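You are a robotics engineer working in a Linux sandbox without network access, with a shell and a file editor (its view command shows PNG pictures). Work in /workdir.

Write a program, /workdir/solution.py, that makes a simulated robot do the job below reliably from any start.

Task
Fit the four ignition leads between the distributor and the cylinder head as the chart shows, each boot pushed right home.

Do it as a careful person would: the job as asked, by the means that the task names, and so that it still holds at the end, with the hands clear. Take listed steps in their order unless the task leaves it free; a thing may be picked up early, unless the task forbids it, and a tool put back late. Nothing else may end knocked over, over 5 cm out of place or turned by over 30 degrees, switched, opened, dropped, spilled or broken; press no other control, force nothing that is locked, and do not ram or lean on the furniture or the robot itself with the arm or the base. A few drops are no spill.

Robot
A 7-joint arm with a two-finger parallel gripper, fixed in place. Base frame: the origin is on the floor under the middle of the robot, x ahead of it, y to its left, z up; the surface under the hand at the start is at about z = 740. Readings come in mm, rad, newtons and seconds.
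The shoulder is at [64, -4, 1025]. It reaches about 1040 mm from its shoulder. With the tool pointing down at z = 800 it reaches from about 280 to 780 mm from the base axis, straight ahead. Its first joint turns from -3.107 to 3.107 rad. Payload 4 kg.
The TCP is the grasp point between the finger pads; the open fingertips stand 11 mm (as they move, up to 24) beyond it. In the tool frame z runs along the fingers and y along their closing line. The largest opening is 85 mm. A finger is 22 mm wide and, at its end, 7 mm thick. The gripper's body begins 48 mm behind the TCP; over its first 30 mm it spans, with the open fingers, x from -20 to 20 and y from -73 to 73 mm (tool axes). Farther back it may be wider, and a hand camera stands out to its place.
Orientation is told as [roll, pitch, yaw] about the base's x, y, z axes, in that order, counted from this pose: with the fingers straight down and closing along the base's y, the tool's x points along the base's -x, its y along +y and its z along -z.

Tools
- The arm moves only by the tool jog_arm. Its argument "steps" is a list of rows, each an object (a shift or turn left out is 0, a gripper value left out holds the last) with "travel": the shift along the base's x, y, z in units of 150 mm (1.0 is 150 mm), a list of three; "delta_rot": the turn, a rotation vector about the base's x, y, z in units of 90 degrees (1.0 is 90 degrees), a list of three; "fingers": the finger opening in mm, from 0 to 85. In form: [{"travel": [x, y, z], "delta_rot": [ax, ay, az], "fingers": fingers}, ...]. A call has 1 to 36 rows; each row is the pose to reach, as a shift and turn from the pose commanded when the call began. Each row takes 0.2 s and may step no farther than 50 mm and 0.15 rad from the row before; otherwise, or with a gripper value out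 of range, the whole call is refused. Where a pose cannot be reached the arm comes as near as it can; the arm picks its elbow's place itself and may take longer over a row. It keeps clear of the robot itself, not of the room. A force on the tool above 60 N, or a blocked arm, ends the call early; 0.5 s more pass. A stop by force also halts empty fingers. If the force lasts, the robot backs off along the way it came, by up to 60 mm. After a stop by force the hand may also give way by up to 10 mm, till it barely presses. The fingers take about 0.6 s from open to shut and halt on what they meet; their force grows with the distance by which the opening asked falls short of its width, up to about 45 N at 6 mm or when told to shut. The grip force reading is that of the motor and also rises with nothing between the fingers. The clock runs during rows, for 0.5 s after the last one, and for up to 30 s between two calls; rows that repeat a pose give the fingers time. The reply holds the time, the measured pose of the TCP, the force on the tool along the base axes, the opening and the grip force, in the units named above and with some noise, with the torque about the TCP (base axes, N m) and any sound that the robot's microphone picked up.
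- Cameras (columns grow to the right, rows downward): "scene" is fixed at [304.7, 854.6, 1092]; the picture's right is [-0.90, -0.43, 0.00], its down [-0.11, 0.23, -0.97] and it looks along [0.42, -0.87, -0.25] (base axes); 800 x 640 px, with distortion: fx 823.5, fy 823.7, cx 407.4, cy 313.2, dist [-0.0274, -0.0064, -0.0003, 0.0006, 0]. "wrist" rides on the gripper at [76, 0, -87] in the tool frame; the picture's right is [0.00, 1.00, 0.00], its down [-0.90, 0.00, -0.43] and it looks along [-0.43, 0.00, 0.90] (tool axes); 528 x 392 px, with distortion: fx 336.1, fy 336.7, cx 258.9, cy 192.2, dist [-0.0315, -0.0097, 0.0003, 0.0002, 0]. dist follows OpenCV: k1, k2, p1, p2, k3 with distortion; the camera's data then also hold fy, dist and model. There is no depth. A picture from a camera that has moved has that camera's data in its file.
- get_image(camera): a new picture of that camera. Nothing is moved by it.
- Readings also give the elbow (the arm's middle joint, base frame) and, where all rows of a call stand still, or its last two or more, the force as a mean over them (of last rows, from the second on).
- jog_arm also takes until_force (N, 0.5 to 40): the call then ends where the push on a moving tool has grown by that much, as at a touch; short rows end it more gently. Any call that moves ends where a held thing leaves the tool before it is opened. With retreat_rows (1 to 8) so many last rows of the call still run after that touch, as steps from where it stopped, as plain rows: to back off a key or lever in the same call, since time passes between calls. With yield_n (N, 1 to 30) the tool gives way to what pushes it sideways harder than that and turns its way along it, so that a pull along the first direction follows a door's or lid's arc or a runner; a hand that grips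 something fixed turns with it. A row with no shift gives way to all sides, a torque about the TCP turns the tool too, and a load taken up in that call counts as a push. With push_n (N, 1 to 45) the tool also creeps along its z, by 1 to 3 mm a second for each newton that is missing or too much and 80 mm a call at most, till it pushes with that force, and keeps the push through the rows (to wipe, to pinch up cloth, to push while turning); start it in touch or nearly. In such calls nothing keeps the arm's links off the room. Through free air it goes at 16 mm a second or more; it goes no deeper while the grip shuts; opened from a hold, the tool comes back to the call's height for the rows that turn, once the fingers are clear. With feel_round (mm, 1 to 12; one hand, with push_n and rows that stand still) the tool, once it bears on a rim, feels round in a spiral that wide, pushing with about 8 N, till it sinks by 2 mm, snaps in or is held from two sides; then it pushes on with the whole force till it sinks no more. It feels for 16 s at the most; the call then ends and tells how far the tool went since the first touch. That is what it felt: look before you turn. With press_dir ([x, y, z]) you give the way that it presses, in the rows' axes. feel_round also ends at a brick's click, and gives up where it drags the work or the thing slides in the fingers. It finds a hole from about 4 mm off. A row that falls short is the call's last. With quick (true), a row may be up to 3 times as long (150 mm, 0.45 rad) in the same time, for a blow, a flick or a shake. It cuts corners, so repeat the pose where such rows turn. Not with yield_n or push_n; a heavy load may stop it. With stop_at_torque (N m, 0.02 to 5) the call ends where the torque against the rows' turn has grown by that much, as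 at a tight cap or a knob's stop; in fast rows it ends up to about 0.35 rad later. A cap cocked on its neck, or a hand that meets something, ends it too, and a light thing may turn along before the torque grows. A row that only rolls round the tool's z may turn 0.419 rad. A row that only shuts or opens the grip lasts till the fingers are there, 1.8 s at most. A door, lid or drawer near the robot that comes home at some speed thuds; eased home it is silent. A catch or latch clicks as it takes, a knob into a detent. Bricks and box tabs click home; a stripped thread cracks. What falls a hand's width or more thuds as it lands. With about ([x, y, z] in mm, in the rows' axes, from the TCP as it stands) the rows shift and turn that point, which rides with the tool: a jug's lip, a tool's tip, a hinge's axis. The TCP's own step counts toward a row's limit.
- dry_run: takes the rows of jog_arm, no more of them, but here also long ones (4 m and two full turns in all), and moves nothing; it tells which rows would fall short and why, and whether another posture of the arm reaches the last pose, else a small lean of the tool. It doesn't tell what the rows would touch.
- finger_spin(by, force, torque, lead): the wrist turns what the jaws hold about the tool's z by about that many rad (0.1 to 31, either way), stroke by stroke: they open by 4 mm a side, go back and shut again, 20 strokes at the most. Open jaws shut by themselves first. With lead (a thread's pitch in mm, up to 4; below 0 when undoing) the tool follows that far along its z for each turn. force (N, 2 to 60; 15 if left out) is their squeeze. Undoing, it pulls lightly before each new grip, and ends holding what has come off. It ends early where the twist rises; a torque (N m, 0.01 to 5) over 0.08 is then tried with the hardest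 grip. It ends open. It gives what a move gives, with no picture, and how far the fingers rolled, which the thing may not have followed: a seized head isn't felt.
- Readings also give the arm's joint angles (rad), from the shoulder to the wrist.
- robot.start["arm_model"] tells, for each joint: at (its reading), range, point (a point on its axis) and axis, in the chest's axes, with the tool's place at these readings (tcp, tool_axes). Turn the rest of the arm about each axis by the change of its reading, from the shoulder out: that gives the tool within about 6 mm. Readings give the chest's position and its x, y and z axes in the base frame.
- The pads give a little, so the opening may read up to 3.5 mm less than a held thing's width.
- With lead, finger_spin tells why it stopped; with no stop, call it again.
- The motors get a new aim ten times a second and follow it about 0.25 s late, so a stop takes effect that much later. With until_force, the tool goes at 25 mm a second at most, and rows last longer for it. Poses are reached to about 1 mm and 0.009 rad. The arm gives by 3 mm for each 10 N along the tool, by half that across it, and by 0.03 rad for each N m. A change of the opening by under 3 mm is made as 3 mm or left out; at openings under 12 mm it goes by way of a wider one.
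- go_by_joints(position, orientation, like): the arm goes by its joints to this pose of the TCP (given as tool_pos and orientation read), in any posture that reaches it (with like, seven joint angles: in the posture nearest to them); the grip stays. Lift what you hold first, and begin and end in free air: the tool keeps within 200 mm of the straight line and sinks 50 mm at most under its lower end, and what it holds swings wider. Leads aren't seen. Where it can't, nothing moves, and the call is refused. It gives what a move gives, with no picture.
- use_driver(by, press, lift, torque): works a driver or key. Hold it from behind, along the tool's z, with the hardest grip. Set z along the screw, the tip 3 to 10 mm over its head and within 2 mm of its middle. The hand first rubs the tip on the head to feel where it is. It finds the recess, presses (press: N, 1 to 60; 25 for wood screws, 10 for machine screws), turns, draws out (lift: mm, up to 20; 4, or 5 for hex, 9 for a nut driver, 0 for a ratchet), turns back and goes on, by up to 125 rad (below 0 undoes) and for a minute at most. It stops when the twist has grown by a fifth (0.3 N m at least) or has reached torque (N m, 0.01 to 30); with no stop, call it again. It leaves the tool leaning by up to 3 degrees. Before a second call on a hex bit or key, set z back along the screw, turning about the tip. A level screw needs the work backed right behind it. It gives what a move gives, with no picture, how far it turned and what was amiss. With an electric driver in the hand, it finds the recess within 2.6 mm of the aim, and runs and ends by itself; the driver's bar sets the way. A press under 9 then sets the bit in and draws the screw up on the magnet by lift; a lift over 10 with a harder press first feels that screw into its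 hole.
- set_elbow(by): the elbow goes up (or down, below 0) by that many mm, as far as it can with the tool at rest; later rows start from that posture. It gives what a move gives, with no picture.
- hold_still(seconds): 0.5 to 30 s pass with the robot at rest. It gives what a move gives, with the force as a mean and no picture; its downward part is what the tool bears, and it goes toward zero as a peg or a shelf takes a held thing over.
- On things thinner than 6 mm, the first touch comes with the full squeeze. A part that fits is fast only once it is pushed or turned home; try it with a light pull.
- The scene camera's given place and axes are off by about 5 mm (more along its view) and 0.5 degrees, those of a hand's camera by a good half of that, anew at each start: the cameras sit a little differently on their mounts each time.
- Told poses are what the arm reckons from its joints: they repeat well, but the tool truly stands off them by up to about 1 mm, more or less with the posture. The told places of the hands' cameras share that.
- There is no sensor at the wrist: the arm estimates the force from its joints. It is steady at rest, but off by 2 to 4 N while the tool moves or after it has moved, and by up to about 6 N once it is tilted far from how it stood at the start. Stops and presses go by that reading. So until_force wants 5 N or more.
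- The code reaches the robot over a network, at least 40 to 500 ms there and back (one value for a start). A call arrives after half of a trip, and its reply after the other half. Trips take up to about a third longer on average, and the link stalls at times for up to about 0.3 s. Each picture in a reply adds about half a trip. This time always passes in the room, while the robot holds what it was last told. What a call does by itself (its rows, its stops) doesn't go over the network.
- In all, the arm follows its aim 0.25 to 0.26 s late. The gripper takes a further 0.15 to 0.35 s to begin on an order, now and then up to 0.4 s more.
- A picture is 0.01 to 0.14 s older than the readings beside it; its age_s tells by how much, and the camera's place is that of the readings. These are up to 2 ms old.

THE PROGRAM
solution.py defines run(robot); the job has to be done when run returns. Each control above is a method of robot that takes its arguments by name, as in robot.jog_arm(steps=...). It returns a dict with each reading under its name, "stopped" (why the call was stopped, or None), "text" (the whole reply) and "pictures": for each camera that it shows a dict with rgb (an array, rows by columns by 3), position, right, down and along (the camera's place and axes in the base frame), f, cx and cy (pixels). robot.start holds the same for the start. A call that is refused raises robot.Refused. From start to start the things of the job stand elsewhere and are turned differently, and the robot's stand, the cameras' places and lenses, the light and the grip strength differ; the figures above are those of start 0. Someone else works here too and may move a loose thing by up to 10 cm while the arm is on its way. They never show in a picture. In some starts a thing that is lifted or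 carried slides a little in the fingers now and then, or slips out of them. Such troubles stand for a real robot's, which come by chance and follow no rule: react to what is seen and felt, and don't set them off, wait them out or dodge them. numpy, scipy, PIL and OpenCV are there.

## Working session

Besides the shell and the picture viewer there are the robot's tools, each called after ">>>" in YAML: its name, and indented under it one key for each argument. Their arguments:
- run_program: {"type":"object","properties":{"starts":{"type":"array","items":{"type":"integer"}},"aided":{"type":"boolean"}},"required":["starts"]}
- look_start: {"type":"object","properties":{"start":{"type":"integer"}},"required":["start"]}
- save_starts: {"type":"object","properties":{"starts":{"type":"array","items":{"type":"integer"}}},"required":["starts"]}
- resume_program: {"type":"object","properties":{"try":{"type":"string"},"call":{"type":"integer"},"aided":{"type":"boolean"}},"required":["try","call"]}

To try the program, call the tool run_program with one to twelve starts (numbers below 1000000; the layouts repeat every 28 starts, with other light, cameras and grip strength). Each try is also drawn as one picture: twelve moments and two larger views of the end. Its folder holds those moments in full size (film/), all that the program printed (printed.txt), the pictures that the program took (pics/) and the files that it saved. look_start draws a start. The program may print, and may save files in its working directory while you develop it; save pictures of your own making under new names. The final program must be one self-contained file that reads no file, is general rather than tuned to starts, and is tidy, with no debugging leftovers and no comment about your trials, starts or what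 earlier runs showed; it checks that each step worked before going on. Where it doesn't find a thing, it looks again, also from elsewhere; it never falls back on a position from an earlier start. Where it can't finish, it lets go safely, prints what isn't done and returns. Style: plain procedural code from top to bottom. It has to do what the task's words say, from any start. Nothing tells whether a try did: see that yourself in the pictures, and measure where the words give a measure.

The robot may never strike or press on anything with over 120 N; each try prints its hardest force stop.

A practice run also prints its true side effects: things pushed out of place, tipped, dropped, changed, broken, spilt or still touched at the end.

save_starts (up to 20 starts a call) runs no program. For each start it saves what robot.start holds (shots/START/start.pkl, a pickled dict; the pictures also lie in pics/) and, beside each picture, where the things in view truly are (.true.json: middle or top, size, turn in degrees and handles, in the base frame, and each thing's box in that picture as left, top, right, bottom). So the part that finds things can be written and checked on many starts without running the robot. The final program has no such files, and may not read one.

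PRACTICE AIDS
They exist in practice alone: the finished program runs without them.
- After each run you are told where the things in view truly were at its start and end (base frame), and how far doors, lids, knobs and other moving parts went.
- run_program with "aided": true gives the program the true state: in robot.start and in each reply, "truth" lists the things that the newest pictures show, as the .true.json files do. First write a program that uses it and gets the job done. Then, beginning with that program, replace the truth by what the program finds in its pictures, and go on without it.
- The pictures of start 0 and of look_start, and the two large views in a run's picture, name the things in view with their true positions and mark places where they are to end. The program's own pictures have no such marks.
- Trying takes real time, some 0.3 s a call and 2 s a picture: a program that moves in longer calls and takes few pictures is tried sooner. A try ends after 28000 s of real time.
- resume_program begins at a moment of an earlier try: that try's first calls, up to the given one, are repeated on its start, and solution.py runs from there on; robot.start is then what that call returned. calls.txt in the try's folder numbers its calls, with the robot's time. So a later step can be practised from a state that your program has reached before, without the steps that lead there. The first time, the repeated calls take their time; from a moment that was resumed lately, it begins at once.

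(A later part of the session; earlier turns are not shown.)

```bash
cd /workdir && cat s/1see.py
```

```text
# ---------------------------------------------------------------- pictures

def project(view, P):
    d = P - view['position']
    z = np.maximum(d @ view['along'], 1.0)
    x, y = d @ view['right'] / z, d @ view['down'] / z
    k1, k2, p1, p2, k3 = view['dist']
    r2 = np.minimum(x * x + y * y, 1.5)
    g = 1 + r2 * (k1 + r2 * (k2 + r2 * k3))
    return np.stack([view['f'] * (x * g + 2 * p1 * x * y + p2 * (r2 + 2 * x * x)) + view['cx'],
                     view['fy'] * (y * g + p1 * (r2 + 2 * y * y) + 2 * p2 * x * y) + view['cy']], -1)


def sight_line(view, pixel):
    K = np.array([[view['f'], 0, view['cx']], [0, view['fy'], view['cy']], [0, 0, 1]])
    x, y = cv2.undistortPoints(np.array([[pixel]], float), K, np.array(view['dist'], float)).ravel()
    return unit(x * view['right'] + y * view['down'] + view['along'])


def sample(image, pixels):
    """The image's values at any array of pixels; zero outside it."""
    flat = pixels.reshape(-1, 2).astype(np.float32)
    grid = np.concatenate([flat, np.zeros((-len(flat) % 1024, 2), np.float32)]).reshape(-1, 1024, 2)
    values = cv2.remap(image, grid, None, cv2.INTER_LINEAR, borderMode=cv2.BORDER_CONSTANT)
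    return values.reshape((-1,) + image.shape[2:])[:len(flat)].reshape(pixels.shape[:-1] + image.shape[2:])


def remount(view, mount):
    """The view with its camera shifted and turned on its mount (camera axes; mm, mrad)."""
    A = np.stack([view['right'], view['down'], view['along']], 1)
    B = A @ turned(mount[3:] / 1000)
    return dict(view, position=view['position'] + A @ mount[:3], right=B[:, 0], down=B[:, 1], along=B[:, 2])


def classify(view, width):
    """Maps of how much each pixel looks like rubber, brass and cable, and of where the fingers hide nothing."""
    rgb = cv2.GaussianBlur(view['rgb'], (0, 0), 0.7)
    lens = remount(dict(view, position=LENS_AT, **dict(zip(('right', 'down', 'along'), LENS_AXES.T))), S['mount'])
    shown = np.ones(rgb.shape[:2], np.uint8)
    for corners, _ in finger_parts(width):
        outline = project(lens, np.maximum(corners, (-99, -99, -62))).astype(np.int32)
        cv2.fillConvexPoly(shown, cv2.convexHull(outline), 0)
    shown = cv2.erode(shown, np.ones((5, 5), np.uint8))
    r, g, b = rgb.transpose(2, 0, 1)
    warm, hue = (r - b) / (r + b + 20), (g - b) / (np.abs(r - b) + 1)
    wood = (shown > 0) & (warm > 0.06) & (warm < 0.32) & (hue > 0.42) & (hue < 1.1) & (r > 60) & (r < 235)
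    if wood.sum() > 2000:
        tone = np.median(rgb[wood], axis=0)
        rgb = rgb * (np.array([1.15, 1.0, 0.77]) * tone[1] / tone).astype(np.float32)
    r, g, b = rgb.transpose(2, 0, 1)
    warm, hue = (r - b) / (r + b + 10), (g - b) / (np.abs(r - b) + 1)
    dull = max(100, 0.65 * np.percentile(g, 70))
    rubber = ramp(warm, 0.15, 0.05) * ramp(warm, -0.27, -0.12) * ramp(rgb.max(2), 1.4 * dull, dull)
    brass = ramp(warm, 0.24, 0.40) * ramp(hue, 0.3, 0.42)
    blue = ramp(warm, -0.10, -0.28) * ramp(b - r, 12, 30)
    return (np.dstack([rubber, brass, blue, np.ones_like(blue)]) * shown[..., None]).astype(np.float32)


def cable_ridge(maps):
    """A map that is 1 along the middle of each cable and falls off to its sides, with the map of what is shown."""
    inside = cv2.distanceTransform((maps[..., BLUE] > 0.4).astype(np.uint8), cv2.DIST_L2, 5)
    ridge = np.sqrt(inside / np.maximum(cv2.dilate(inside, np.ones((9, 9))), 1))
    ridge = 0.85 * cv2.GaussianBlur(ridge, (0, 0), 1.0) + 0.15 * cv2.GaussianBlur(ridge, (0, 0), 4.0)
    return np.dstack([ridge, maps[..., SHOWN]])


def as_view(picture):
    view = dict(picture, rgb=picture['rgb'].astype(np.float32))
    view.update({key: np.array(view[key], float) for key in ('position', 'right', 'down', 'along')})
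    return view


def take_view(robot):
    """A classified picture from the wrist camera, once the arm has settled."""
    S['reply'] = robot.hold_still(seconds=0.5)
    reply = robot.get_image(camera='wrist')
    S['calls'] = S.get('calls', 0) + 2; S['truth'] = reply.get('truth'); S['npic'] = S.get('npic', 0) + 1  #D
    view = remount(as_view(reply['pictures']['wrist']), S['mount'])
    view['maps'] = classify(view, S['reply']['grip_width'])
    view['ridge'] = cable_ridge(view['maps'])
    view['n'] = S['npic']  #D
    pickle.dump({k: S.get(k) for k in ('reply', 'truth', 'mount', 'origin', 'yaw', 'sockets', 'plugged', 'home', 'misses', 'partner', 'boots', 'npic', 'arm')}, open('meta.pkl', 'ab'))  #D
    return view


# ---------------------------------------------------------------- finding the sockets

def redness(rgb):
    return (rgb[..., 0] - rgb[..., 1]) / (rgb[..., 0] + rgb[..., 1] + 40)


def find_engine(view):
    """The best match of the eight sockets in a view: its score, the distributor's foot and the yaw."""
    xs, ys = np.arange(250.0, 1000), np.arange(-500.0, 500)
    X, Y = np.meshgrid(xs, ys, indexing='ij')
    r = np.hypot(*np.meshgrid(np.arange(-14, 15), np.arange(-14, 15)))
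    rings = cv2.GaussianBlur((((r > 5.4) & (r < 9.4)) | (r > 12)).astype(np.float32), (0, 0), 1.0)[2:-2, 2:-2]
    match = {}
    for height in {s[2] for s in SOCKETS.values()}:
        top = sample(redness(view['rgb']), project(view, np.stack([X, Y, np.full_like(X, BENCH_Z + height)], -1)))
        likeness = np.clip(cv2.matchTemplate(top, rings, cv2.TM_CCOEFF_NORMED), 0, 1)
        match[height] = cv2.dilate(np.pad(likeness, 12), np.ones((3, 3)))
    best = (0, None, None)
    for yaw in np.arange(-45.0, 46):
        score = 0
        for s in SOCKETS.values():
            dx, dy, _ = np.rint(spin(yaw) @ s).astype(int)
            score = score + np.roll(match[s[2]], (-dx, -dy), (0, 1)) / len(SOCKETS)
        i, j = np.unravel_index(np.argmax(score), score.shape)
        if score[i, j] > best[0]:
            best = (score[i, j], np.array([xs[i], ys[j], BENCH_Z]), yaw)
    return best


def centre_socket(view, guess, reach):
    """Where on its plane the socket near `guess` shows in a view, and how round it looks there."""
    image = np.dstack([np.sqrt(view['rgb']).mean(2), 12 * redness(view['rgb'])])
    angle = np.linspace(0, 2 * np.pi, 32, endpoint=False)
    for span, pitch, radii in ((reach, 0.5, np.arange(3, 14.1, 1.0)), (0.6, 0.1, np.arange(3, 7.6, 0.5))):
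        shifts = np.arange(-span, span + 1e-6, pitch)
        centres = guess + np.array([(a, b, 0) for a in shifts for b in shifts])
        rings = np.stack([np.outer(radii, np.cos(angle)), np.outer(radii, np.sin(angle)),
                          np.outer(radii > 8, np.full(32, 0.7))], -1)
        slope = np.diff(sample(image, project(view, centres[:, None, None] + rings)), axis=1)
        even = (slope.mean(2) ** 2).sum((1, 2))
        k = np.argmax(even)
        guess = centres[k]
    return guess, even[k] / ((slope[k] ** 2).mean(1).sum() + 1e-6)


def calibrate(views, origin, yaw):
    """Fits the camera's mount and the sockets' places to the views; tells whether enough sockets agreed."""
    local = np.array(list(SOCKETS.values()), float)
    on_head = np.array([name.isdigit() for name in SOCKETS])

    def places(x):
        return origin + x[6:9] + (local + np.outer(on_head, x[10:13])) @ spin(yaw + x[9]).T

    def misfit(x, seen):
        cameras, P = [remount(v, x[:6]) for v in views], places(x)
        errors = [(project(cameras[i], P[j]) - pixel) * mm / 0.4 for i, j, pixel, mm in seen]
        return np.concatenate(errors + [x[:3] / 3, x[3:6] / 5, [x[8] / 1.5], x[10:] / 3])

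    x = np.zeros(13)
    for reach in (8.0, 2.5):
        seen = []
        for i, view in enumerate(remount(v, x[:6]) for v in views):
            for j, guess in enumerate(places(x)):
                centre, roundness = centre_socket(view, guess, reach)
                if roundness > 0.6:
                    seen.append((i, j, project(view, centre), length(centre - view['position']) / view['f']))
        x = least_squares(misfit, x, loss='soft_l1', args=(seen,)).x
    agreed = (length(misfit(x, seen)[:2 * len(seen)].reshape(-1, 2)) < 3).sum()
    log('calib', x, len(seen), agreed)  #D
    if agreed >= 16:
        S.update(mount=x[:6], origin=origin + (x[6], x[7], 0), yaw=yaw + x[9], sockets=dict(zip(SOCKETS, places(x))))
    return agreed >= 16


# ---------------------------------------------------------------- reading the chart

def glyph_shape(mask):
    """A character's mask at a common size, as a vector for correlation."""
    x, y, w, h = cv2.boundingRect(mask.astype(np.uint8))
    square = cv2.getRectSubPix(mask.astype(np.float32), (h + 2, h + 2), (x + (w - 1) / 2, y + (h - 1) / 2))
    shape = cv2.GaussianBlur(cv2.resize(square, (24, 24), interpolation=cv2.INTER_AREA), (0, 0), 1.2).ravel()
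    return unit(shape - shape.mean())


def name_glyphs(masks, characters):
    """Which of the characters each mask shows, and the worst likeness among them."""
    patterns = [cv2.putText(np.zeros((120, 120), np.uint8), c, (25, 95), cv2.FONT_HERSHEY_SIMPLEX, 3, 255, 13) > 127
                for c in characters]
    likeness = np.array([[glyph_shape(mask) @ glyph_shape(pattern) for pattern in patterns] for mask in masks])
    rows, columns = linear_sum_assignment(-likeness)
    return [characters[j] for j in columns], likeness[rows, columns].min()


def chart_in(view):
    """The cylinder that the chart's lines join to each letter; None if the view doesn't show it clearly."""
    z, y = np.mgrid[440:0:-1, 215:-215:-1]
    sheet = sample(view['rgb'], project(view, S['origin'] + np.stack([0 * y + 290, y, z], -1) @ spin(S['yaw']).T))
    paper = cv2.dilate(sheet, np.ones((71, 71))) + 1
    r, g, b = (sheet / paper).transpose(2, 0, 1)
    count, label, stats, middles = cv2.connectedComponentsWithStats((g > 0.58).astype(np.uint8), connectivity=4)
    glyphs = sorted((i for i in range(1, count) if 12 < stats[i, 2] < 42 and 24 < stats[i, 3] < 42 and stats[i, 4] > 150
                     and (r - g)[cv2.dilate((label == i).astype(np.uint8), np.ones((9, 9))) > 0].mean() > 0.06),
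                    key=lambda i: middles[i, 0])
    if len(glyphs) != 8:
        log('   glyphs', len(glyphs))  #D
        return None
    letters, letters_like = name_glyphs([label == i for i in glyphs[:4]], 'ABCD')
    digits, digits_like = name_glyphs([label == i for i in glyphs[4:]], '1234')
    places = stats[glyphs, :2] + stats[glyphs, 2:4] / 2
    blue = cv2.dilate((b - r > 0.12).astype(np.float32), np.ones((9, 9)))
    joined = np.array([[sample(blue, np.linspace(start + (35, 0), end - (35, 0), 40)).mean() for end in places[4:]]
                       for start in places[:4]])
    rows, columns = linear_sum_assignment(-joined)
    log('   chart', letters, digits, columns, letters_like, digits_like, joined[rows, columns].min())  #D
    if min(letters_like, digits_like) < 0.45 or joined[rows, columns].min() < 0.75:
        return None
    return {letters[i]: digits[j] for i, j in zip(rows, columns)}


# ---------------------------------------------------------------- finding boots and cables

def boot_score(views, at, d, needed=2.0):
    """How well boots (rows of `at` and `d`) match the views, from 0 to 1; full marks take `needed` views."""
    spots = np.array([(s, t) for s in (-6, -16, -26) for t in (-4.5, 4.5)]
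                     + [(-34, 0), (6, 0), (11, 0), (-44, 0), (-47, 0)]
                     + [(s, t) for s in (-5, -18, -32) for t in (-11.5, 11.5)])
    total = weight = 0
    for v in views:
        side = np.cross(d, unit(at - v['position']))
        sine = length(side)
        side = side / (sine[:, None] + 1e-9)
        m = sample(v['maps'], project(v, at[:, None] + spots[:, :1] * d[:, None] + spots[:, 1:] * side[:, None]))
        ends = (m[:, 7:9, BRASS].mean(1) + 0.15) * (m[:, 9:11, BLUE].mean(1) + 0.15) / 1.15 ** 2
        fit = m[:, :7, RUBBER].mean(1) ** 2 * np.sqrt(ends) * (1 - 0.6 * m[:, 11:, RUBBER].mean(1))
        w = ramp(m[:, :11, SHOWN].mean(1), 0.8, 1.0) * ramp(sine, 0.25, 0.55) * in_sight(v, (at - 15 * d).mean(0))
        total, weight = total + w * fit, weight + w
    return total / np.maximum(weight, needed)


def boot_outline(view, at, d):
    """Points on a boot's outline in a view: their places, outward directions and what lies inside."""
    back = unit(view['position'] - at)
    n = unit(np.cross(d, back))
    near, ahead = np.cross(n, d), np.cross(back, n)
    toward = d @ back > 0
    points = []
    for side in (-n, n):
        points += [(at + s * d + np.interp(s, (-BOOT, -BODY), (4.4, 7.7)) * side, side, RUBBER)
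                   for s in np.arange(-37, -1, 3.0)]
        points += [(at + s * d + 4.2 * side, side, BRASS) for s in (5, 8, 11)]
    ends = [(at, 4.2 if toward else 7.7, ahead, RUBBER), (at - BOOT * d, 4.4 if toward else 3.0, -ahead, RUBBER),
            (at + (PIN - 1.5) * d + 1.4 * ahead, -2.8 if toward else 2.8, ahead, BRASS)]
    for centre, radius, outward, kind in ends:
        points += [(centre + t * n + radius * np.sqrt(1 - (t / radius) ** 2) * near, outward, kind)
                   for t in (-2, -0.7, 0.7, 2)]
    return [np.array(column) for column in zip(*points)]


def rough_edges(view, P, N, kind, span):
    """How far outside the outline's points their kind of stuff ends in a view, and how clearly."""
    offsets = np.arange(-span - 1, span + 1.01, 0.25)
    m = sample(view['maps'], project(view, P[:, None] + offsets[:, None] * N[:, None]))
    line = m[np.arange(len(P)), :, kind]
    drop = line[:, :-8] - line[:, 8:]
    top = drop.max(1, keepdims=True)
    peak = np.abs(np.arange(drop.shape[1]) - drop.argmax(1)[:, None]) <= 8
    w = np.clip(drop - 0.6 * top, 0, None) * peak + 1e-9
    return w @ offsets[4:-4] / w.sum(1), ramp(top[:, 0], 0.25, 0.7) * (m[..., SHOWN].min(1) > 0.9)


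def fine_edges(view, P, N):
    """How far outside the outline's points the colour is half way from inside to outside, and how clearly."""
    reach = 2.2 * length(P.mean(0) - view['position']) / view['f']
    gap = np.zeros(len(P))
    for _ in range(3):
        offsets = gap[:, None] + np.linspace(-reach, reach, 13)
        line = sample(view['rgb'], project(view, P[:, None] + offsets[..., None] * N[:, None]))
        inner, outer = line[:, :2].mean(1, keepdims=True), line[:, -2:].mean(1, keepdims=True)
        contrast = length(inner - outer)
        inside = np.clip(((line - outer) * (inner - outer)).sum(2) / (contrast ** 2 + 1e-6), 0, 1)
        gap = gap + (inside.mean(1) - 0.5) * 2 * reach
    return gap, ramp(contrast[:, 0], 10, 45) * (np.abs(gap) < 1.5)


def fit_boot(views, at, d, doubt=(30.0, 1.0), spans=(3.5, 2.5, 1.5, 1.5)):
    """Fits a boot's outline to the edges in the views; `doubt` (mm, rad) is how far off the guess may be."""
    at0, d0 = at, d
    views = [v for v in views if length(np.cross(d, unit(at - v['position']))) > 0.35 and in_sight(v, at - 15 * d)]
    for span in spans if views else ():
        a, b = across(d)
        rows, gaps, weights = [], [], []
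        for v in views:
            P, N, kind = boot_outline(v, at, d)
            gap, clear = rough_edges(v, P, N, kind, span)
            if span < 2:
                gap, sharp = fine_edges(v, P, N)
                clear = clear * sharp
            s = (P - at) @ d
            rows.append(np.column_stack([N, s * (N @ a), s * (N @ b), kind == RUBBER, kind == BRASS]))
            gaps.append(gap)
            weights.append(clear * np.where(kind == BRASS, 0.6, 1) * 200 / max(length(at - v['position']), 150))
        A, y, w = np.concatenate(rows), np.concatenate(gaps), np.concatenate(weights)
        prior = np.diag(1 / np.array([doubt[0]] * 3 + [doubt[1]] * 2 + [0.4, 0.4]))
        pull = prior @ np.r_[at0 - at, (d0 - d) @ a, (d0 - d) @ b, 0, 0]
        x = np.zeros(7)
        for tolerance in (3.0, 1.0, 0.6, 0.5):
            k = w / np.sqrt(1 + ((A @ x - y) / tolerance) ** 2)
            x = np.linalg.lstsq(np.vstack([A * k[:, None], prior]), np.r_[y * k, pull], rcond=None)[0]
        at, d = at + x[:3], unit(d + x[3] * a + x[4] * b)
    sunk = BENCH_Z + 6.5 - at[2]
    return at + sunk * (0 < sunk < 5) * UP, d


def outline_match(view, at, d):
    """The share of a boot's outline that lies on clear edges in a view."""
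    gap, clear = rough_edges(view, *boot_outline(view, at, d), 2.5)
    log('   match %.2f' % (clear * (np.abs(gap) < 2)).mean())  #D
    return (clear * (np.abs(gap) < 2)).mean()


def find_pins(views):
    """Places where brass next to rubber shows in more than one view."""
    pins = []
    for v in views:
        brass = cv2.morphologyEx((v['maps'][..., BRASS] > 0.5).astype(np.uint8), cv2.MORPH_CLOSE, np.ones((3, 3)))
        rubber = cv2.morphologyEx((v['maps'][..., RUBBER] > 0.5).astype(np.uint8), cv2.MORPH_OPEN, np.ones((5, 5)))
        _, label, stats, middles = cv2.connectedComponentsWithStats(brass)
        for i in np.unique(label[cv2.dilate(rubber, np.ones((9, 9))) > 0]):
            if i == 0 or not 8 < stats[i, cv2.CC_STAT_AREA] < 2000:
                continue
            P = v['position'] + np.arange(80, 750, 2.5)[:, None] * sight_line(v, middles[i])
            P = P[(P[:, 2] > BENCH_Z - 80) & (P[:, 2] < BENCH_Z + 200) & (solid_gap(P) > -6)]
            if len(P) < 3:
                continue
            agree = sum(sample(u['maps'], project(u, P))[:, BRASS] for u in views if u is not v)
            agree = np.convolve(agree, [1 / 3] * 3, 'same')
            for _ in range(2):
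                j = np.argmax(agree)
                if agree[j] > 0.4 and all(length(P[j] - pin) > 3 for pin in pins):
                    pins.append(P[j])
                agree[max(j - 6, 0):j + 7] = 0
    return pins


def all_directions():
    k = np.arange(700) + 0.5
    z = 1 - 2 * k / len(k)
    return np.stack([np.sqrt(1 - z * z) * np.cos(k * 2.39996), np.sqrt(1 - z * z) * np.sin(k * 2.39996), z], 1)


def best_boot(views, at, d, least):
    """The best of many guesses at a loose boot, fitted to the views; None if it scores under `least`."""
    score = boot_score(views, at, d)
    j = np.argmax(score)
    if score[j] < least:
        return None
    at, d = fit_boot(views, at[j], d[j], (10.0, 0.5))
    return {'at': at, 'd': d, 'socket': None, 'mate': None, 'score': boot_score(views, at[None], d[None])[0]}


def find_boots(views):
    """The loose boots whose pins the views show, best first; one may be listed twice."""
    directions = all_directions()
    found = [best_boot(views, pin - 7.5 * directions, directions, 0.3) for pin in find_pins(views)]
    return sorted([b for b in found if b and b['score'] > 0.45], key=lambda b: -b['score'])


def is_new(boot, boots):
    return all(length(middle(boot) - middle(b)) > 11 for b in boots)


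def middle(boot):
    return boot['at'] - 15 * boot['d']


def tail(boot):
    return boot['at'] - BOOT * boot['d']


def both_ends(boot):
    return [boot, boot['mate']] if boot['mate'] else [boot]


def trace_cable(views, boot, others, homing):
    """Follows the cable from a boot's tail through space, drawn toward the others' tails if `homing`.

    Gives the cable's points as far as it is seen, and its ways to other boots as (cost, points, boot, other).
    """
    step = 5.0
    bends = np.array([(0, 0)] + [(r * np.cos(a + r * 9), r * np.sin(a + r * 9))
                                 for r, n in ((0.1, 6), (0.22, 8), (0.4, 10)) for a in np.arange(n) * 2 * np.pi / n])
    paths, heads, cost, seen = tail(boot)[None, None], -boot['d'][None], np.zeros(1), np.ones((1, 1))
    links = []
    for n in range(1, int((CABLE + 20) / step)):
        a, b = across(heads)
        h = unit(heads[:, None] + bends[:, :1] * a[:, None] + bends[:, 1:] * b[:, None])
        P = paths[:, -1:] + step * h
        m = np.array([sample(v['ridge'], project(v, P)) * in_sight(v, P[0, 0]) for v in views])
        good = ((m[..., 0] * m[..., 1]).sum(0) + 0.25) / (m[..., 1].sum(0) + 0.5)
        total = (cost[:, None] + 1 - good + 1.5 * (bends ** 2).sum(1)
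                 + 0.3 * ramp(P[..., 2], BENCH_Z + 2, BENCH_Z - 2)).ravel()
        astray = np.min([length(P - tail(o)) for o in others], 0).ravel() + n * step - CABLE if homing else 0
        order = np.argsort(total + 0.3 * np.maximum(astray, 0))[:2500]
        cell = np.floor(np.concatenate([P / 1.5, h / 0.2], 2).reshape(-1, 6)[order]) @ (997 ** 0.5) ** np.arange(6)
        order = order[np.sort(np.unique(cell, return_index=True)[1])[:250]]
        parent = order // len(bends)
        paths = np.concatenate([paths[parent], P.reshape(-1, 1, 3)[order]], 1)
        seen = np.concatenate([seen[parent], good.reshape(-1, 1)[order]], 1)
        heads, cost = h.reshape(-1, 3)[order], total[order]
        for other in others if n * step > CABLE - 25 else ():
            there = np.flatnonzero((length(paths[:, -1] - tail(other)) < 5) & (heads @ other['d'] > 0.6))
            if len(there) and cost[there[0]] / n < 0.5:
                links.append(((cost[there[0]] + 0.1 * abs(n * step - CABLE)) / n, paths[there[0]], boot, other))
    return paths[0][:np.argmax(np.cumsum(seen[0] - 0.55)) + 1], links


def boot_at_end(views, cable):
    """The boot at the end of a cable that was followed all the way, even with its pin hidden; or None."""
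    if length(np.diff(cable, axis=0)).sum() < CABLE - 30 or cable[-1, 2] > BENCH_Z + 200:
        return None
    directions = all_directions()
    directions = directions[directions @ unit(cable[-3] - cable[-7]) > 0.5]
    at = (cable[-6:, None] + BOOT * directions).reshape(-1, 3)
    return best_boot(views, at, np.tile(directions, (6, 1)), 0.03)


def bareness(views, name):
    """How bright the views are where a socket's boot would be, against its surroundings; under a half with a boot."""
    socket, offsets, shares = S['sockets'][name], np.arange(-16, 17), [0.5]
    for v in views:
        side = unit(np.cross(UP, v['position'] - socket))
        pixels = project(v, socket + np.arange(0, BODY, 2)[:, None, None] * UP + offsets[:, None] * side)
        r, _, b = sample(v['rgb'], pixels).transpose(2, 0, 1)
        seen = (sample(v['maps'], pixels)[..., SHOWN] > 0.99) & (b < r + 10)
        if seen.any():
            shares += list(r[seen & (np.abs(offsets) <= 5)] / (np.percentile(r[seen], 80) + 1))
    S.setdefault('fill', {})[name] = round(float(np.mean(shares)), 2)  #D
    return np.mean(shares)


def standing_height(views, name):
    """How far the boot in a socket stands proud of it, by where its cable begins in the views."""
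    socket, heights, evidence = S['sockets'][name], np.arange(-3, PIN, 0.25), 0
    for v in views:
        level = unit(v['position'] - socket) * (1, 1, 0)
        near = unit(level)
        seated = socket + (BOOT - 0.5) * UP + 2.7 * near + np.outer(np.arange(-3, 4), np.cross(UP, near))
        m = sample(v['maps'], project(v, seated + heights[:, None, None] * UP))
        evidence = evidence + level @ level * (m[..., SHOWN].min(1) / 2 - m[..., BLUE].max(1))
    return heights[np.argmax(np.cumsum(evidence))]


def join(boot, other, cable):
    boot.update(mate=other, cable=cable)
    other.update(mate=boot, cable=cable[::-1])


def is_fitted(boot):
    """Whether a boot belongs to a lead that is plugged in at both ends."""
    return S['partner'].get(boot['socket']) in S['plugged']


def may_join(boot, other):
    """Whether two boots can be the ends of one lead."""
    if is_fitted(boot) or is_fitted(other):
        return is_fitted(boot) and S['partner'][boot['socket']] == other['socket']
    return boot is not other and length(tail(boot) - tail(other)) < CABLE


def read_bench(views):
    """All boots in the views, loose or in a socket, each with its cable and the boot at its other end."""
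    boots = [{'at': S['sockets'][name] + height * UP, 'd': -UP, 'socket': name, 'mate': None}
             for name, height in S['plugged'].items()]
    for boot in find_boots(views):
        if is_new(boot, boots):
            boots.append(boot)
    for homing in (False, True):
        single, links = [b for b in boots if b['mate'] is None], []
        for boot in single:
            others = [b for b in single if may_join(boot, b)]
            if others or not homing:
                cable, ways = trace_cable(views, boot, others, homing)
                boot.setdefault('cable', cable)
                links += ways
        for _, cable, boot, other in sorted(links, key=lambda link: link[0]):
            if boot['mate'] is None and other['mate'] is None:
                join(boot, other, cable)
                boot['link'] = other['link'] = _ + homing  #D
        for boot in single:
            if homing or boot['mate'] or is_fitted(boot):
                continue
            other = boot_at_end(views, boot['cable'])
            if other and (other['score'] > 0.2 or boot['socket']) and is_new(other, boots):
                join(boot, other, boot['cable'][:np.argmin(length(boot['cable'] - tail(other))) + 1])
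                boots.append(other)
    # The last two ends belong together, even where the cable between them can't be followed.
    ends = [b for b in boots if b['mate'] is None and not is_fitted(b)]
    if len(boots) == len(SOCKETS) and len(ends) == 2 and may_join(*ends) and ends[1].get('score', 0) > 0.52:
        join(*ends, np.linspace(tail(ends[0]), tail(ends[1]), 30))
    return boots
```

```bash
cd /workdir && cat s/2model.py; cat build.py sub.py; ls w | head -80; ls runs | tail -12
```

```text
# ---------------------------------------------------------------- the hand and the room round it

def finger_parts(width):
    """The fingers as convex slabs in the tool frame: their corners and the spacing of test points on them."""
    h = width / 2
    tip = np.sqrt(57.5 ** 2 - (h - 5.5) ** 2) - 33.4
    swing = np.arcsin(37 / 57.5) - np.arcsin((h - 5.5) / 57.5) - 0.12
    ky, kz = 30.6 + 31.7 * np.cos(swing), -83.5 + 31.7 * np.sin(swing)
    outlines = [(11, [(h, tip), (h + 7, tip), (h, tip - 37), (h + 7, tip - 37)], 6),
                (9, [(h + 7, tip - 15), (h + 12, tip - 18), (h + 7, tip - 37), (h + 19, tip - 37)], 9),
                (14, [(h + 3, tip - 37), (h + 19, tip - 38), (h + 3, tip - 55), (h + 34, tip - 50)], 10),
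                (20, [(h + 2, tip - 39), (h + 14, tip - 39), (7, -78), (20, -78)], 14),
                (12, [(h + 20, tip - 54), (h + 31, tip - 48), (ky - 20, kz - 14), (ky + 8, kz)], 14)]
    return [(np.array([(x, side * y, z) for x in (-half, half) for y, z in outline], float), pitch)
            for half, outline, pitch in outlines for side in (-1, 1)]


def box(lo, hi):
    return np.array([(x, y, z) for x in (lo[0], hi[0]) for z in (lo[2], hi[2]) for y in (lo[1], hi[1])], float)


def hand_model(width):
    """The hand at an opening: points on it, the room that each should keep, and the planes of its convex parts."""
    if width not in S['hands']:
        lens = box((-14, -13, -28), (14, 13, -1)) @ LENS_AXES.T + LENS_AT
        parts = finger_parts(width) + [
            (box((-30, -37, -105), (30, 37, -66)), 20), (box((-38, -38, -150), (38, 38, -105)), 26),
            (box((-60, -20, -122), (-36, 20, -86)), 14), (lens, 14), (box((36, -8, -122), (80, 8, -100)), 16),
            (box((36, -45, -160), (76, 45, -126)), 20), (box((-42, -42, -350), (42, 42, -150)), 42)]
        points = []
        for corners, pitch in parts:
            c = corners.reshape(2, 2, 2, 3)
            counts = [int(np.ceil(length(np.diff(c, axis=k)).max() / pitch)) + 1 for k in range(3)]
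            u = np.stack(np.meshgrid(*[np.linspace(0, 1, n) for n in counts], indexing='ij'), -1).reshape(-1, 3)
            u = u[((u == 0) | (u == 1)).any(1)]
            w = np.stack([1 - u, u], -1)
            points.append(np.einsum('ni,nj,nk,ijkx->nx', w[:, 0], w[:, 1], w[:, 2], c))
        points = np.concatenate(points)
        jaws = box((-11, -width / 2, -13), (11, width / 2, 24))
        planes = [np.unique(ConvexHull(c).equations.round(5), axis=0) for c in [c for c, _ in parts] + [jaws]]
        S['hands'][width] = points, 0.6 + 0.05 * (24 - points[:, 2]), planes
    return S['hands'][width]


def solid_gap(P):
    """The distance of points from the bench, the chart, the distributor and the head."""
    x, y, z = np.moveaxis(((P - S['origin']) @ spin(S['yaw'])).astype(np.float32), -1, 0).copy()
    gap = np.inf
    for lo, hi in BLOCKS:
        flat = np.maximum(np.maximum(lo[0] - x, x - hi[0]), np.maximum(lo[1] - y, y - hi[1]))
        gap = np.minimum(gap, np.maximum(flat, np.maximum(lo[2] - z, z - hi[2])))
    for px, py, radius, height in POSTS:
        flat = np.sqrt((x - px) ** 2 + (y - py) ** 2) - radius
        gap = np.minimum(gap, np.maximum(flat, np.maximum(-9 - z, z - height)))
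    return gap


def in_sight(view, point):
    """Whether no engine part stands between the camera and the point."""
    return solid_gap(point + np.arange(12, 150, 8.0)[:, None] * unit(view['position'] - point)).min() > -3


def hand_room(p, R, width):
    """For each pose, the room that the hand has to spare from solid things."""
    points, margin, _ = hand_model(width)
    return (solid_gap(p[:, None] + points @ R.transpose(0, 2, 1)) - margin).min(1)


def clutter(boots, without=()):
    """Balls (x, y, z, radius, cost of touching) that cover the boots and their cables, but for some boots' own."""
    balls = [np.zeros((0, 5))]
    for boot in boots:
        if any(boot is b for b in without):
            continue
        cost = 6.0 if boot['socket'] else 1.5
        balls.append([(*(boot['at'] + s * boot['d']), radius, cost)
                      for s, radius in ((9, 4), (-4, 8), (-11, 8), (-18, 8), (-25, 8), (-34, 6))])
        if not any(boot['mate'] is b for b in without):
            cable = boot['cable']
            cost = np.where(solid_gap(cable) < 12, 1.0, 0.25) * (1 if boot['mate'] is None else 0.5)
            balls.append(np.column_stack([cable, np.full(len(cable), 3.0), cost]))
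    return np.concatenate(balls)


def touch_cost(p, R, width, balls, jaws=True):
    """For each pose, the cost of the balls that the hand touches, or has between its jaws."""
    local = (balls[:, :3] - p[:, None]) @ R
    near = (np.abs(local[..., 0] - 20) < 100) & (np.abs(local[..., 1]) < width / 2 + 60) & (local[..., 2] < 45)
    points = local[near]
    planes = hand_model(width)[2]
    gap = np.full(near.shape, 99.0)
    gap[near] = np.min([(part[:, :3] @ points.T + part[:, 3:]).max(0) for part in planes[:None if jaws else -1]], 0)
    return ramp(gap - balls[:, 3], 4, -2) ** 2 @ balls[:, 4]


# ---------------------------------------------------------------- the arm's model

def read_arm(start):
    arm = {key: np.array(value, float) for key, value in start['arm_model'].items()}
    arm['axis'] = unit(arm['axis'])
    arm['tool_axes'] = Rotation.from_matrix(arm['tool_axes'].T).as_matrix()
    arm['chest'] = np.array(start['chest position'], float)
    arm['cross'] = np.cross(np.eye(3), arm['axis'][:, None])
    return arm


def arm_poses(Q):
    """For rows of joint angles: the TCP, the tool's axes, the Jacobian (m, rad) and the joints' places."""
    arm = S['arm']
    R, shift = np.tile(np.eye(3), (len(Q), 1, 1)), arm['chest']
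    axes, joints = np.empty((2, len(Q), 7, 3))
    for j, (axis, point, K) in enumerate(zip(arm['axis'], arm['point'], arm['cross'])):
        axes[:, j], joints[:, j] = R @ axis, R @ point + shift
        angle = (Q[:, j] - arm['at'][j])[:, None, None]
        R = R @ (np.eye(3) + np.sin(angle) * K + (1 - np.cos(angle)) * (K @ K))
        shift = joints[:, j] - R @ point
    p = R @ arm['tcp'] + shift
    J = np.concatenate([np.cross(axes, p[:, None] - joints) / 1000, axes], 2).transpose(0, 2, 1)
    return p, R @ arm['tool_axes'], J, joints


def solve_arm(Q, p, R, rounds):
    """Moves postures toward poses by the least joint motion; gives them and whether each arrived."""
    for _ in range(rounds):
        now, axes, J, _ = arm_poses(Q)
        error = np.concatenate([(p - now) / 1000, turn_of(R @ axes.transpose(0, 2, 1))], 1)
        Jt = J.transpose(0, 2, 1)
        change = (Jt @ np.linalg.solve(J @ Jt + 1e-4 * np.eye(6), error[..., None]))[..., 0]
        change /= np.maximum(1, np.abs(change).max(1, keepdims=True) / 0.5)
        Q = np.clip(Q + change, *S['arm']['range'].T)
    return Q, length(error) < 0.005


def seed_postures(p):
    """Postures to start from for a TCP at p: the elbow up or to a side, the wrist either way round."""
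    return np.array([(np.radians(bearing(p)) + 0.5 * elbow, 0.4, elbow, 1.5, roll, bend, twist)
                     for elbow in (-1.2, -0.5, 0.0, 0.5, 1.2)
                     for roll, bend in ((0, 1), (0, -0.8), (1.5, 0.8), (-1.5, 0.8))
                     for twist in (-1.8, 0.0, 1.8)])


def posture_cost(Q):
    """The cost of postures that near a joint's end, put the elbow low or behind, or the forearm near something."""
    lo, hi = S['arm']['range'].T
    joints = arm_poses(Q)[3]
    forearm = joints[:, 3:4] + np.linspace(0, 1, 6)[:, None] * (joints[:, 5:6] - joints[:, 3:4])
    return (8 * (ramp(np.minimum(Q - lo, hi - Q), 0.3, 0) ** 3).sum(1)
            + 3 * ramp(Q[:, 1], -0.15, -0.3) + 3 * ramp(Q[:, 3], 0.7, 0.2) ** 2
            + 3 * ramp(joints[:, 3, 2], BENCH_Z + 380, BENCH_Z + 200) + 20 * ramp(solid_gap(forearm).min(1), 95, 70))


def way_cost(poses):
    """The best posture to start a way through the poses from, and its cost."""
    Q, arrived = solve_arm(seed_postures(poses[0][0]), *poses[0], 20)
    starts = Q = Q[arrived]
    cost = np.zeros(len(Q))
    for p, R in between(poses, 45, 0.25):
        if not len(Q):
            break
        before = Q
        Q, arrived = solve_arm(Q, p, R, 3)
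        strain = 3 * ramp(np.abs(Q - before).max(1), 0.35, 0.8) + 0.7 * ramp(np.abs(Q[:, 5]), 0.4, 0.1)
        cost = np.maximum(cost, posture_cost(Q) + strain)
        keep = arrived & (cost < 6)
        starts, Q, cost = starts[keep], Q[keep], cost[keep]
    if not len(Q):
        return None, np.inf
    cost = cost + 0.03 * length(starts - REST_POSTURE)
    return starts[np.argmin(cost)], cost.min()


def wrist_from_shoulder(p, R):
    arm = S['arm']
    return p - R[..., 2] * length(arm['tcp'] - arm['point'][5]) - arm['chest'] - arm['point'][1]


def within_reach(p, R):
    """For each pose, whether the wrist is neither too near the shoulder nor too far from it."""
    span = length(wrist_from_shoulder(p, R))
    return (span > 280) & (span < 722)


def drawn_in(p, R):
    """The pose, shifted toward the robot at its own height if it would stretch the arm."""
    wrist = wrist_from_shoulder(p, R)
    excess = length(wrist[:2]) - np.sqrt(670 ** 2 - wrist[2] ** 2)
    return p - max(excess, 0) * heading(bearing(wrist)), R


import glob,sys,re
src=''.join(open(f).read() for f in sorted(glob.glob('/workdir/s/[0-9]*.py')))
if 'final' in sys.argv:
    src=''.join(l for l in src.splitlines(True) if not l.rstrip().endswith('#D'))
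for a in sys.argv[1:]:
    if a.endswith('.py'):
        src+='''

def resume(robot, name, n):
    with open('/workdir/runs/%s/meta.pkl' % name, 'rb') as f:
        for _ in range(n): m = pickle.load(f)
    S.update(m); S.update(reply=robot.start, hands={}, npic=0, snaps=0, stops=0)
    if 'fitted' in m: S.update(plugged=dict.fromkeys(S['fitted'],0),home=set(S['fitted']),misses=[],partner=dict(zip('ABCD1342','1342ABCD')))

'''+open(a).read()
compile(src,'solution.py','exec')
open('/workdir/solution.py','w').write(src)
print(len(src.splitlines()),'lines')
def sub(f,a,b):
    f='/workdir/s/'+f; s=open(f).read(); assert s.count(a)==1,(f,a,s.count(a)); open(f,'w').write(s.replace(a,b))
def redef(f,name,new):
    """replace a whole top-level function"""
    import re
    f='/workdir/s/'+f; s=open(f).read()
    m=re.search(r'^def %s\(.*?(?=^\n\n(def |# ---)|\Z)'%name,s,re.S|re.M); assert m,name
    end=m.end(); body=s[m.start():end]
    tail='\n\n' if end==len(s) and body.endswith('\n\n\n') else ''
    if not new.strip(): s=s[:m.start()]+s[end:].lstrip('\n')
    else: s=s[:m.start()]+new.strip('\n')+'\n'+tail+s[end:]
    open(f,'w').write(s)
a.png
arm.py
b.png
base.py
cal.py
cmp.py
droop.pkl
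droop.py
droop2.py
droop3.py
drop.py
e1.py
e2.py
e3.py
e4.py
e5.py
e6.py
fix.py
hand.py
ikdata.pkl
lg.sh
lint.py
m.py
mont.py
o.py
o1.txt
o2.txt
off.py
pc.py
pf.py
r1.py
r2.py
r3.py
r4.py
r5.py
r6.py
raw.py
reg.py
reg_new.txt
reg_old.txt
sc0.png
sc1.png
sc2.png
sc3.png
sc4.png
see.py
sm.py
sv.py
t.py
t1.py
t10.py
t11.py
t12.py
t13.py
t14.py
t15.py
t16.py
t2.py
t20.py
t21.py
t22.py
t23.py
t24.py
t25.py
t26.py
t27.py
t3.py
t4.py
t5.py
t6.py
t7.py
t8.py
t9.py
tl.py
tr.py
wr0.png
wr1.png
wr2.png
x1.py
x2.py
026_start215
026_start216
026_start217
026_start218
026_start219
026_start220
026_start221
026_start222
026_start223
028_start216
028_start48
028_start76
```

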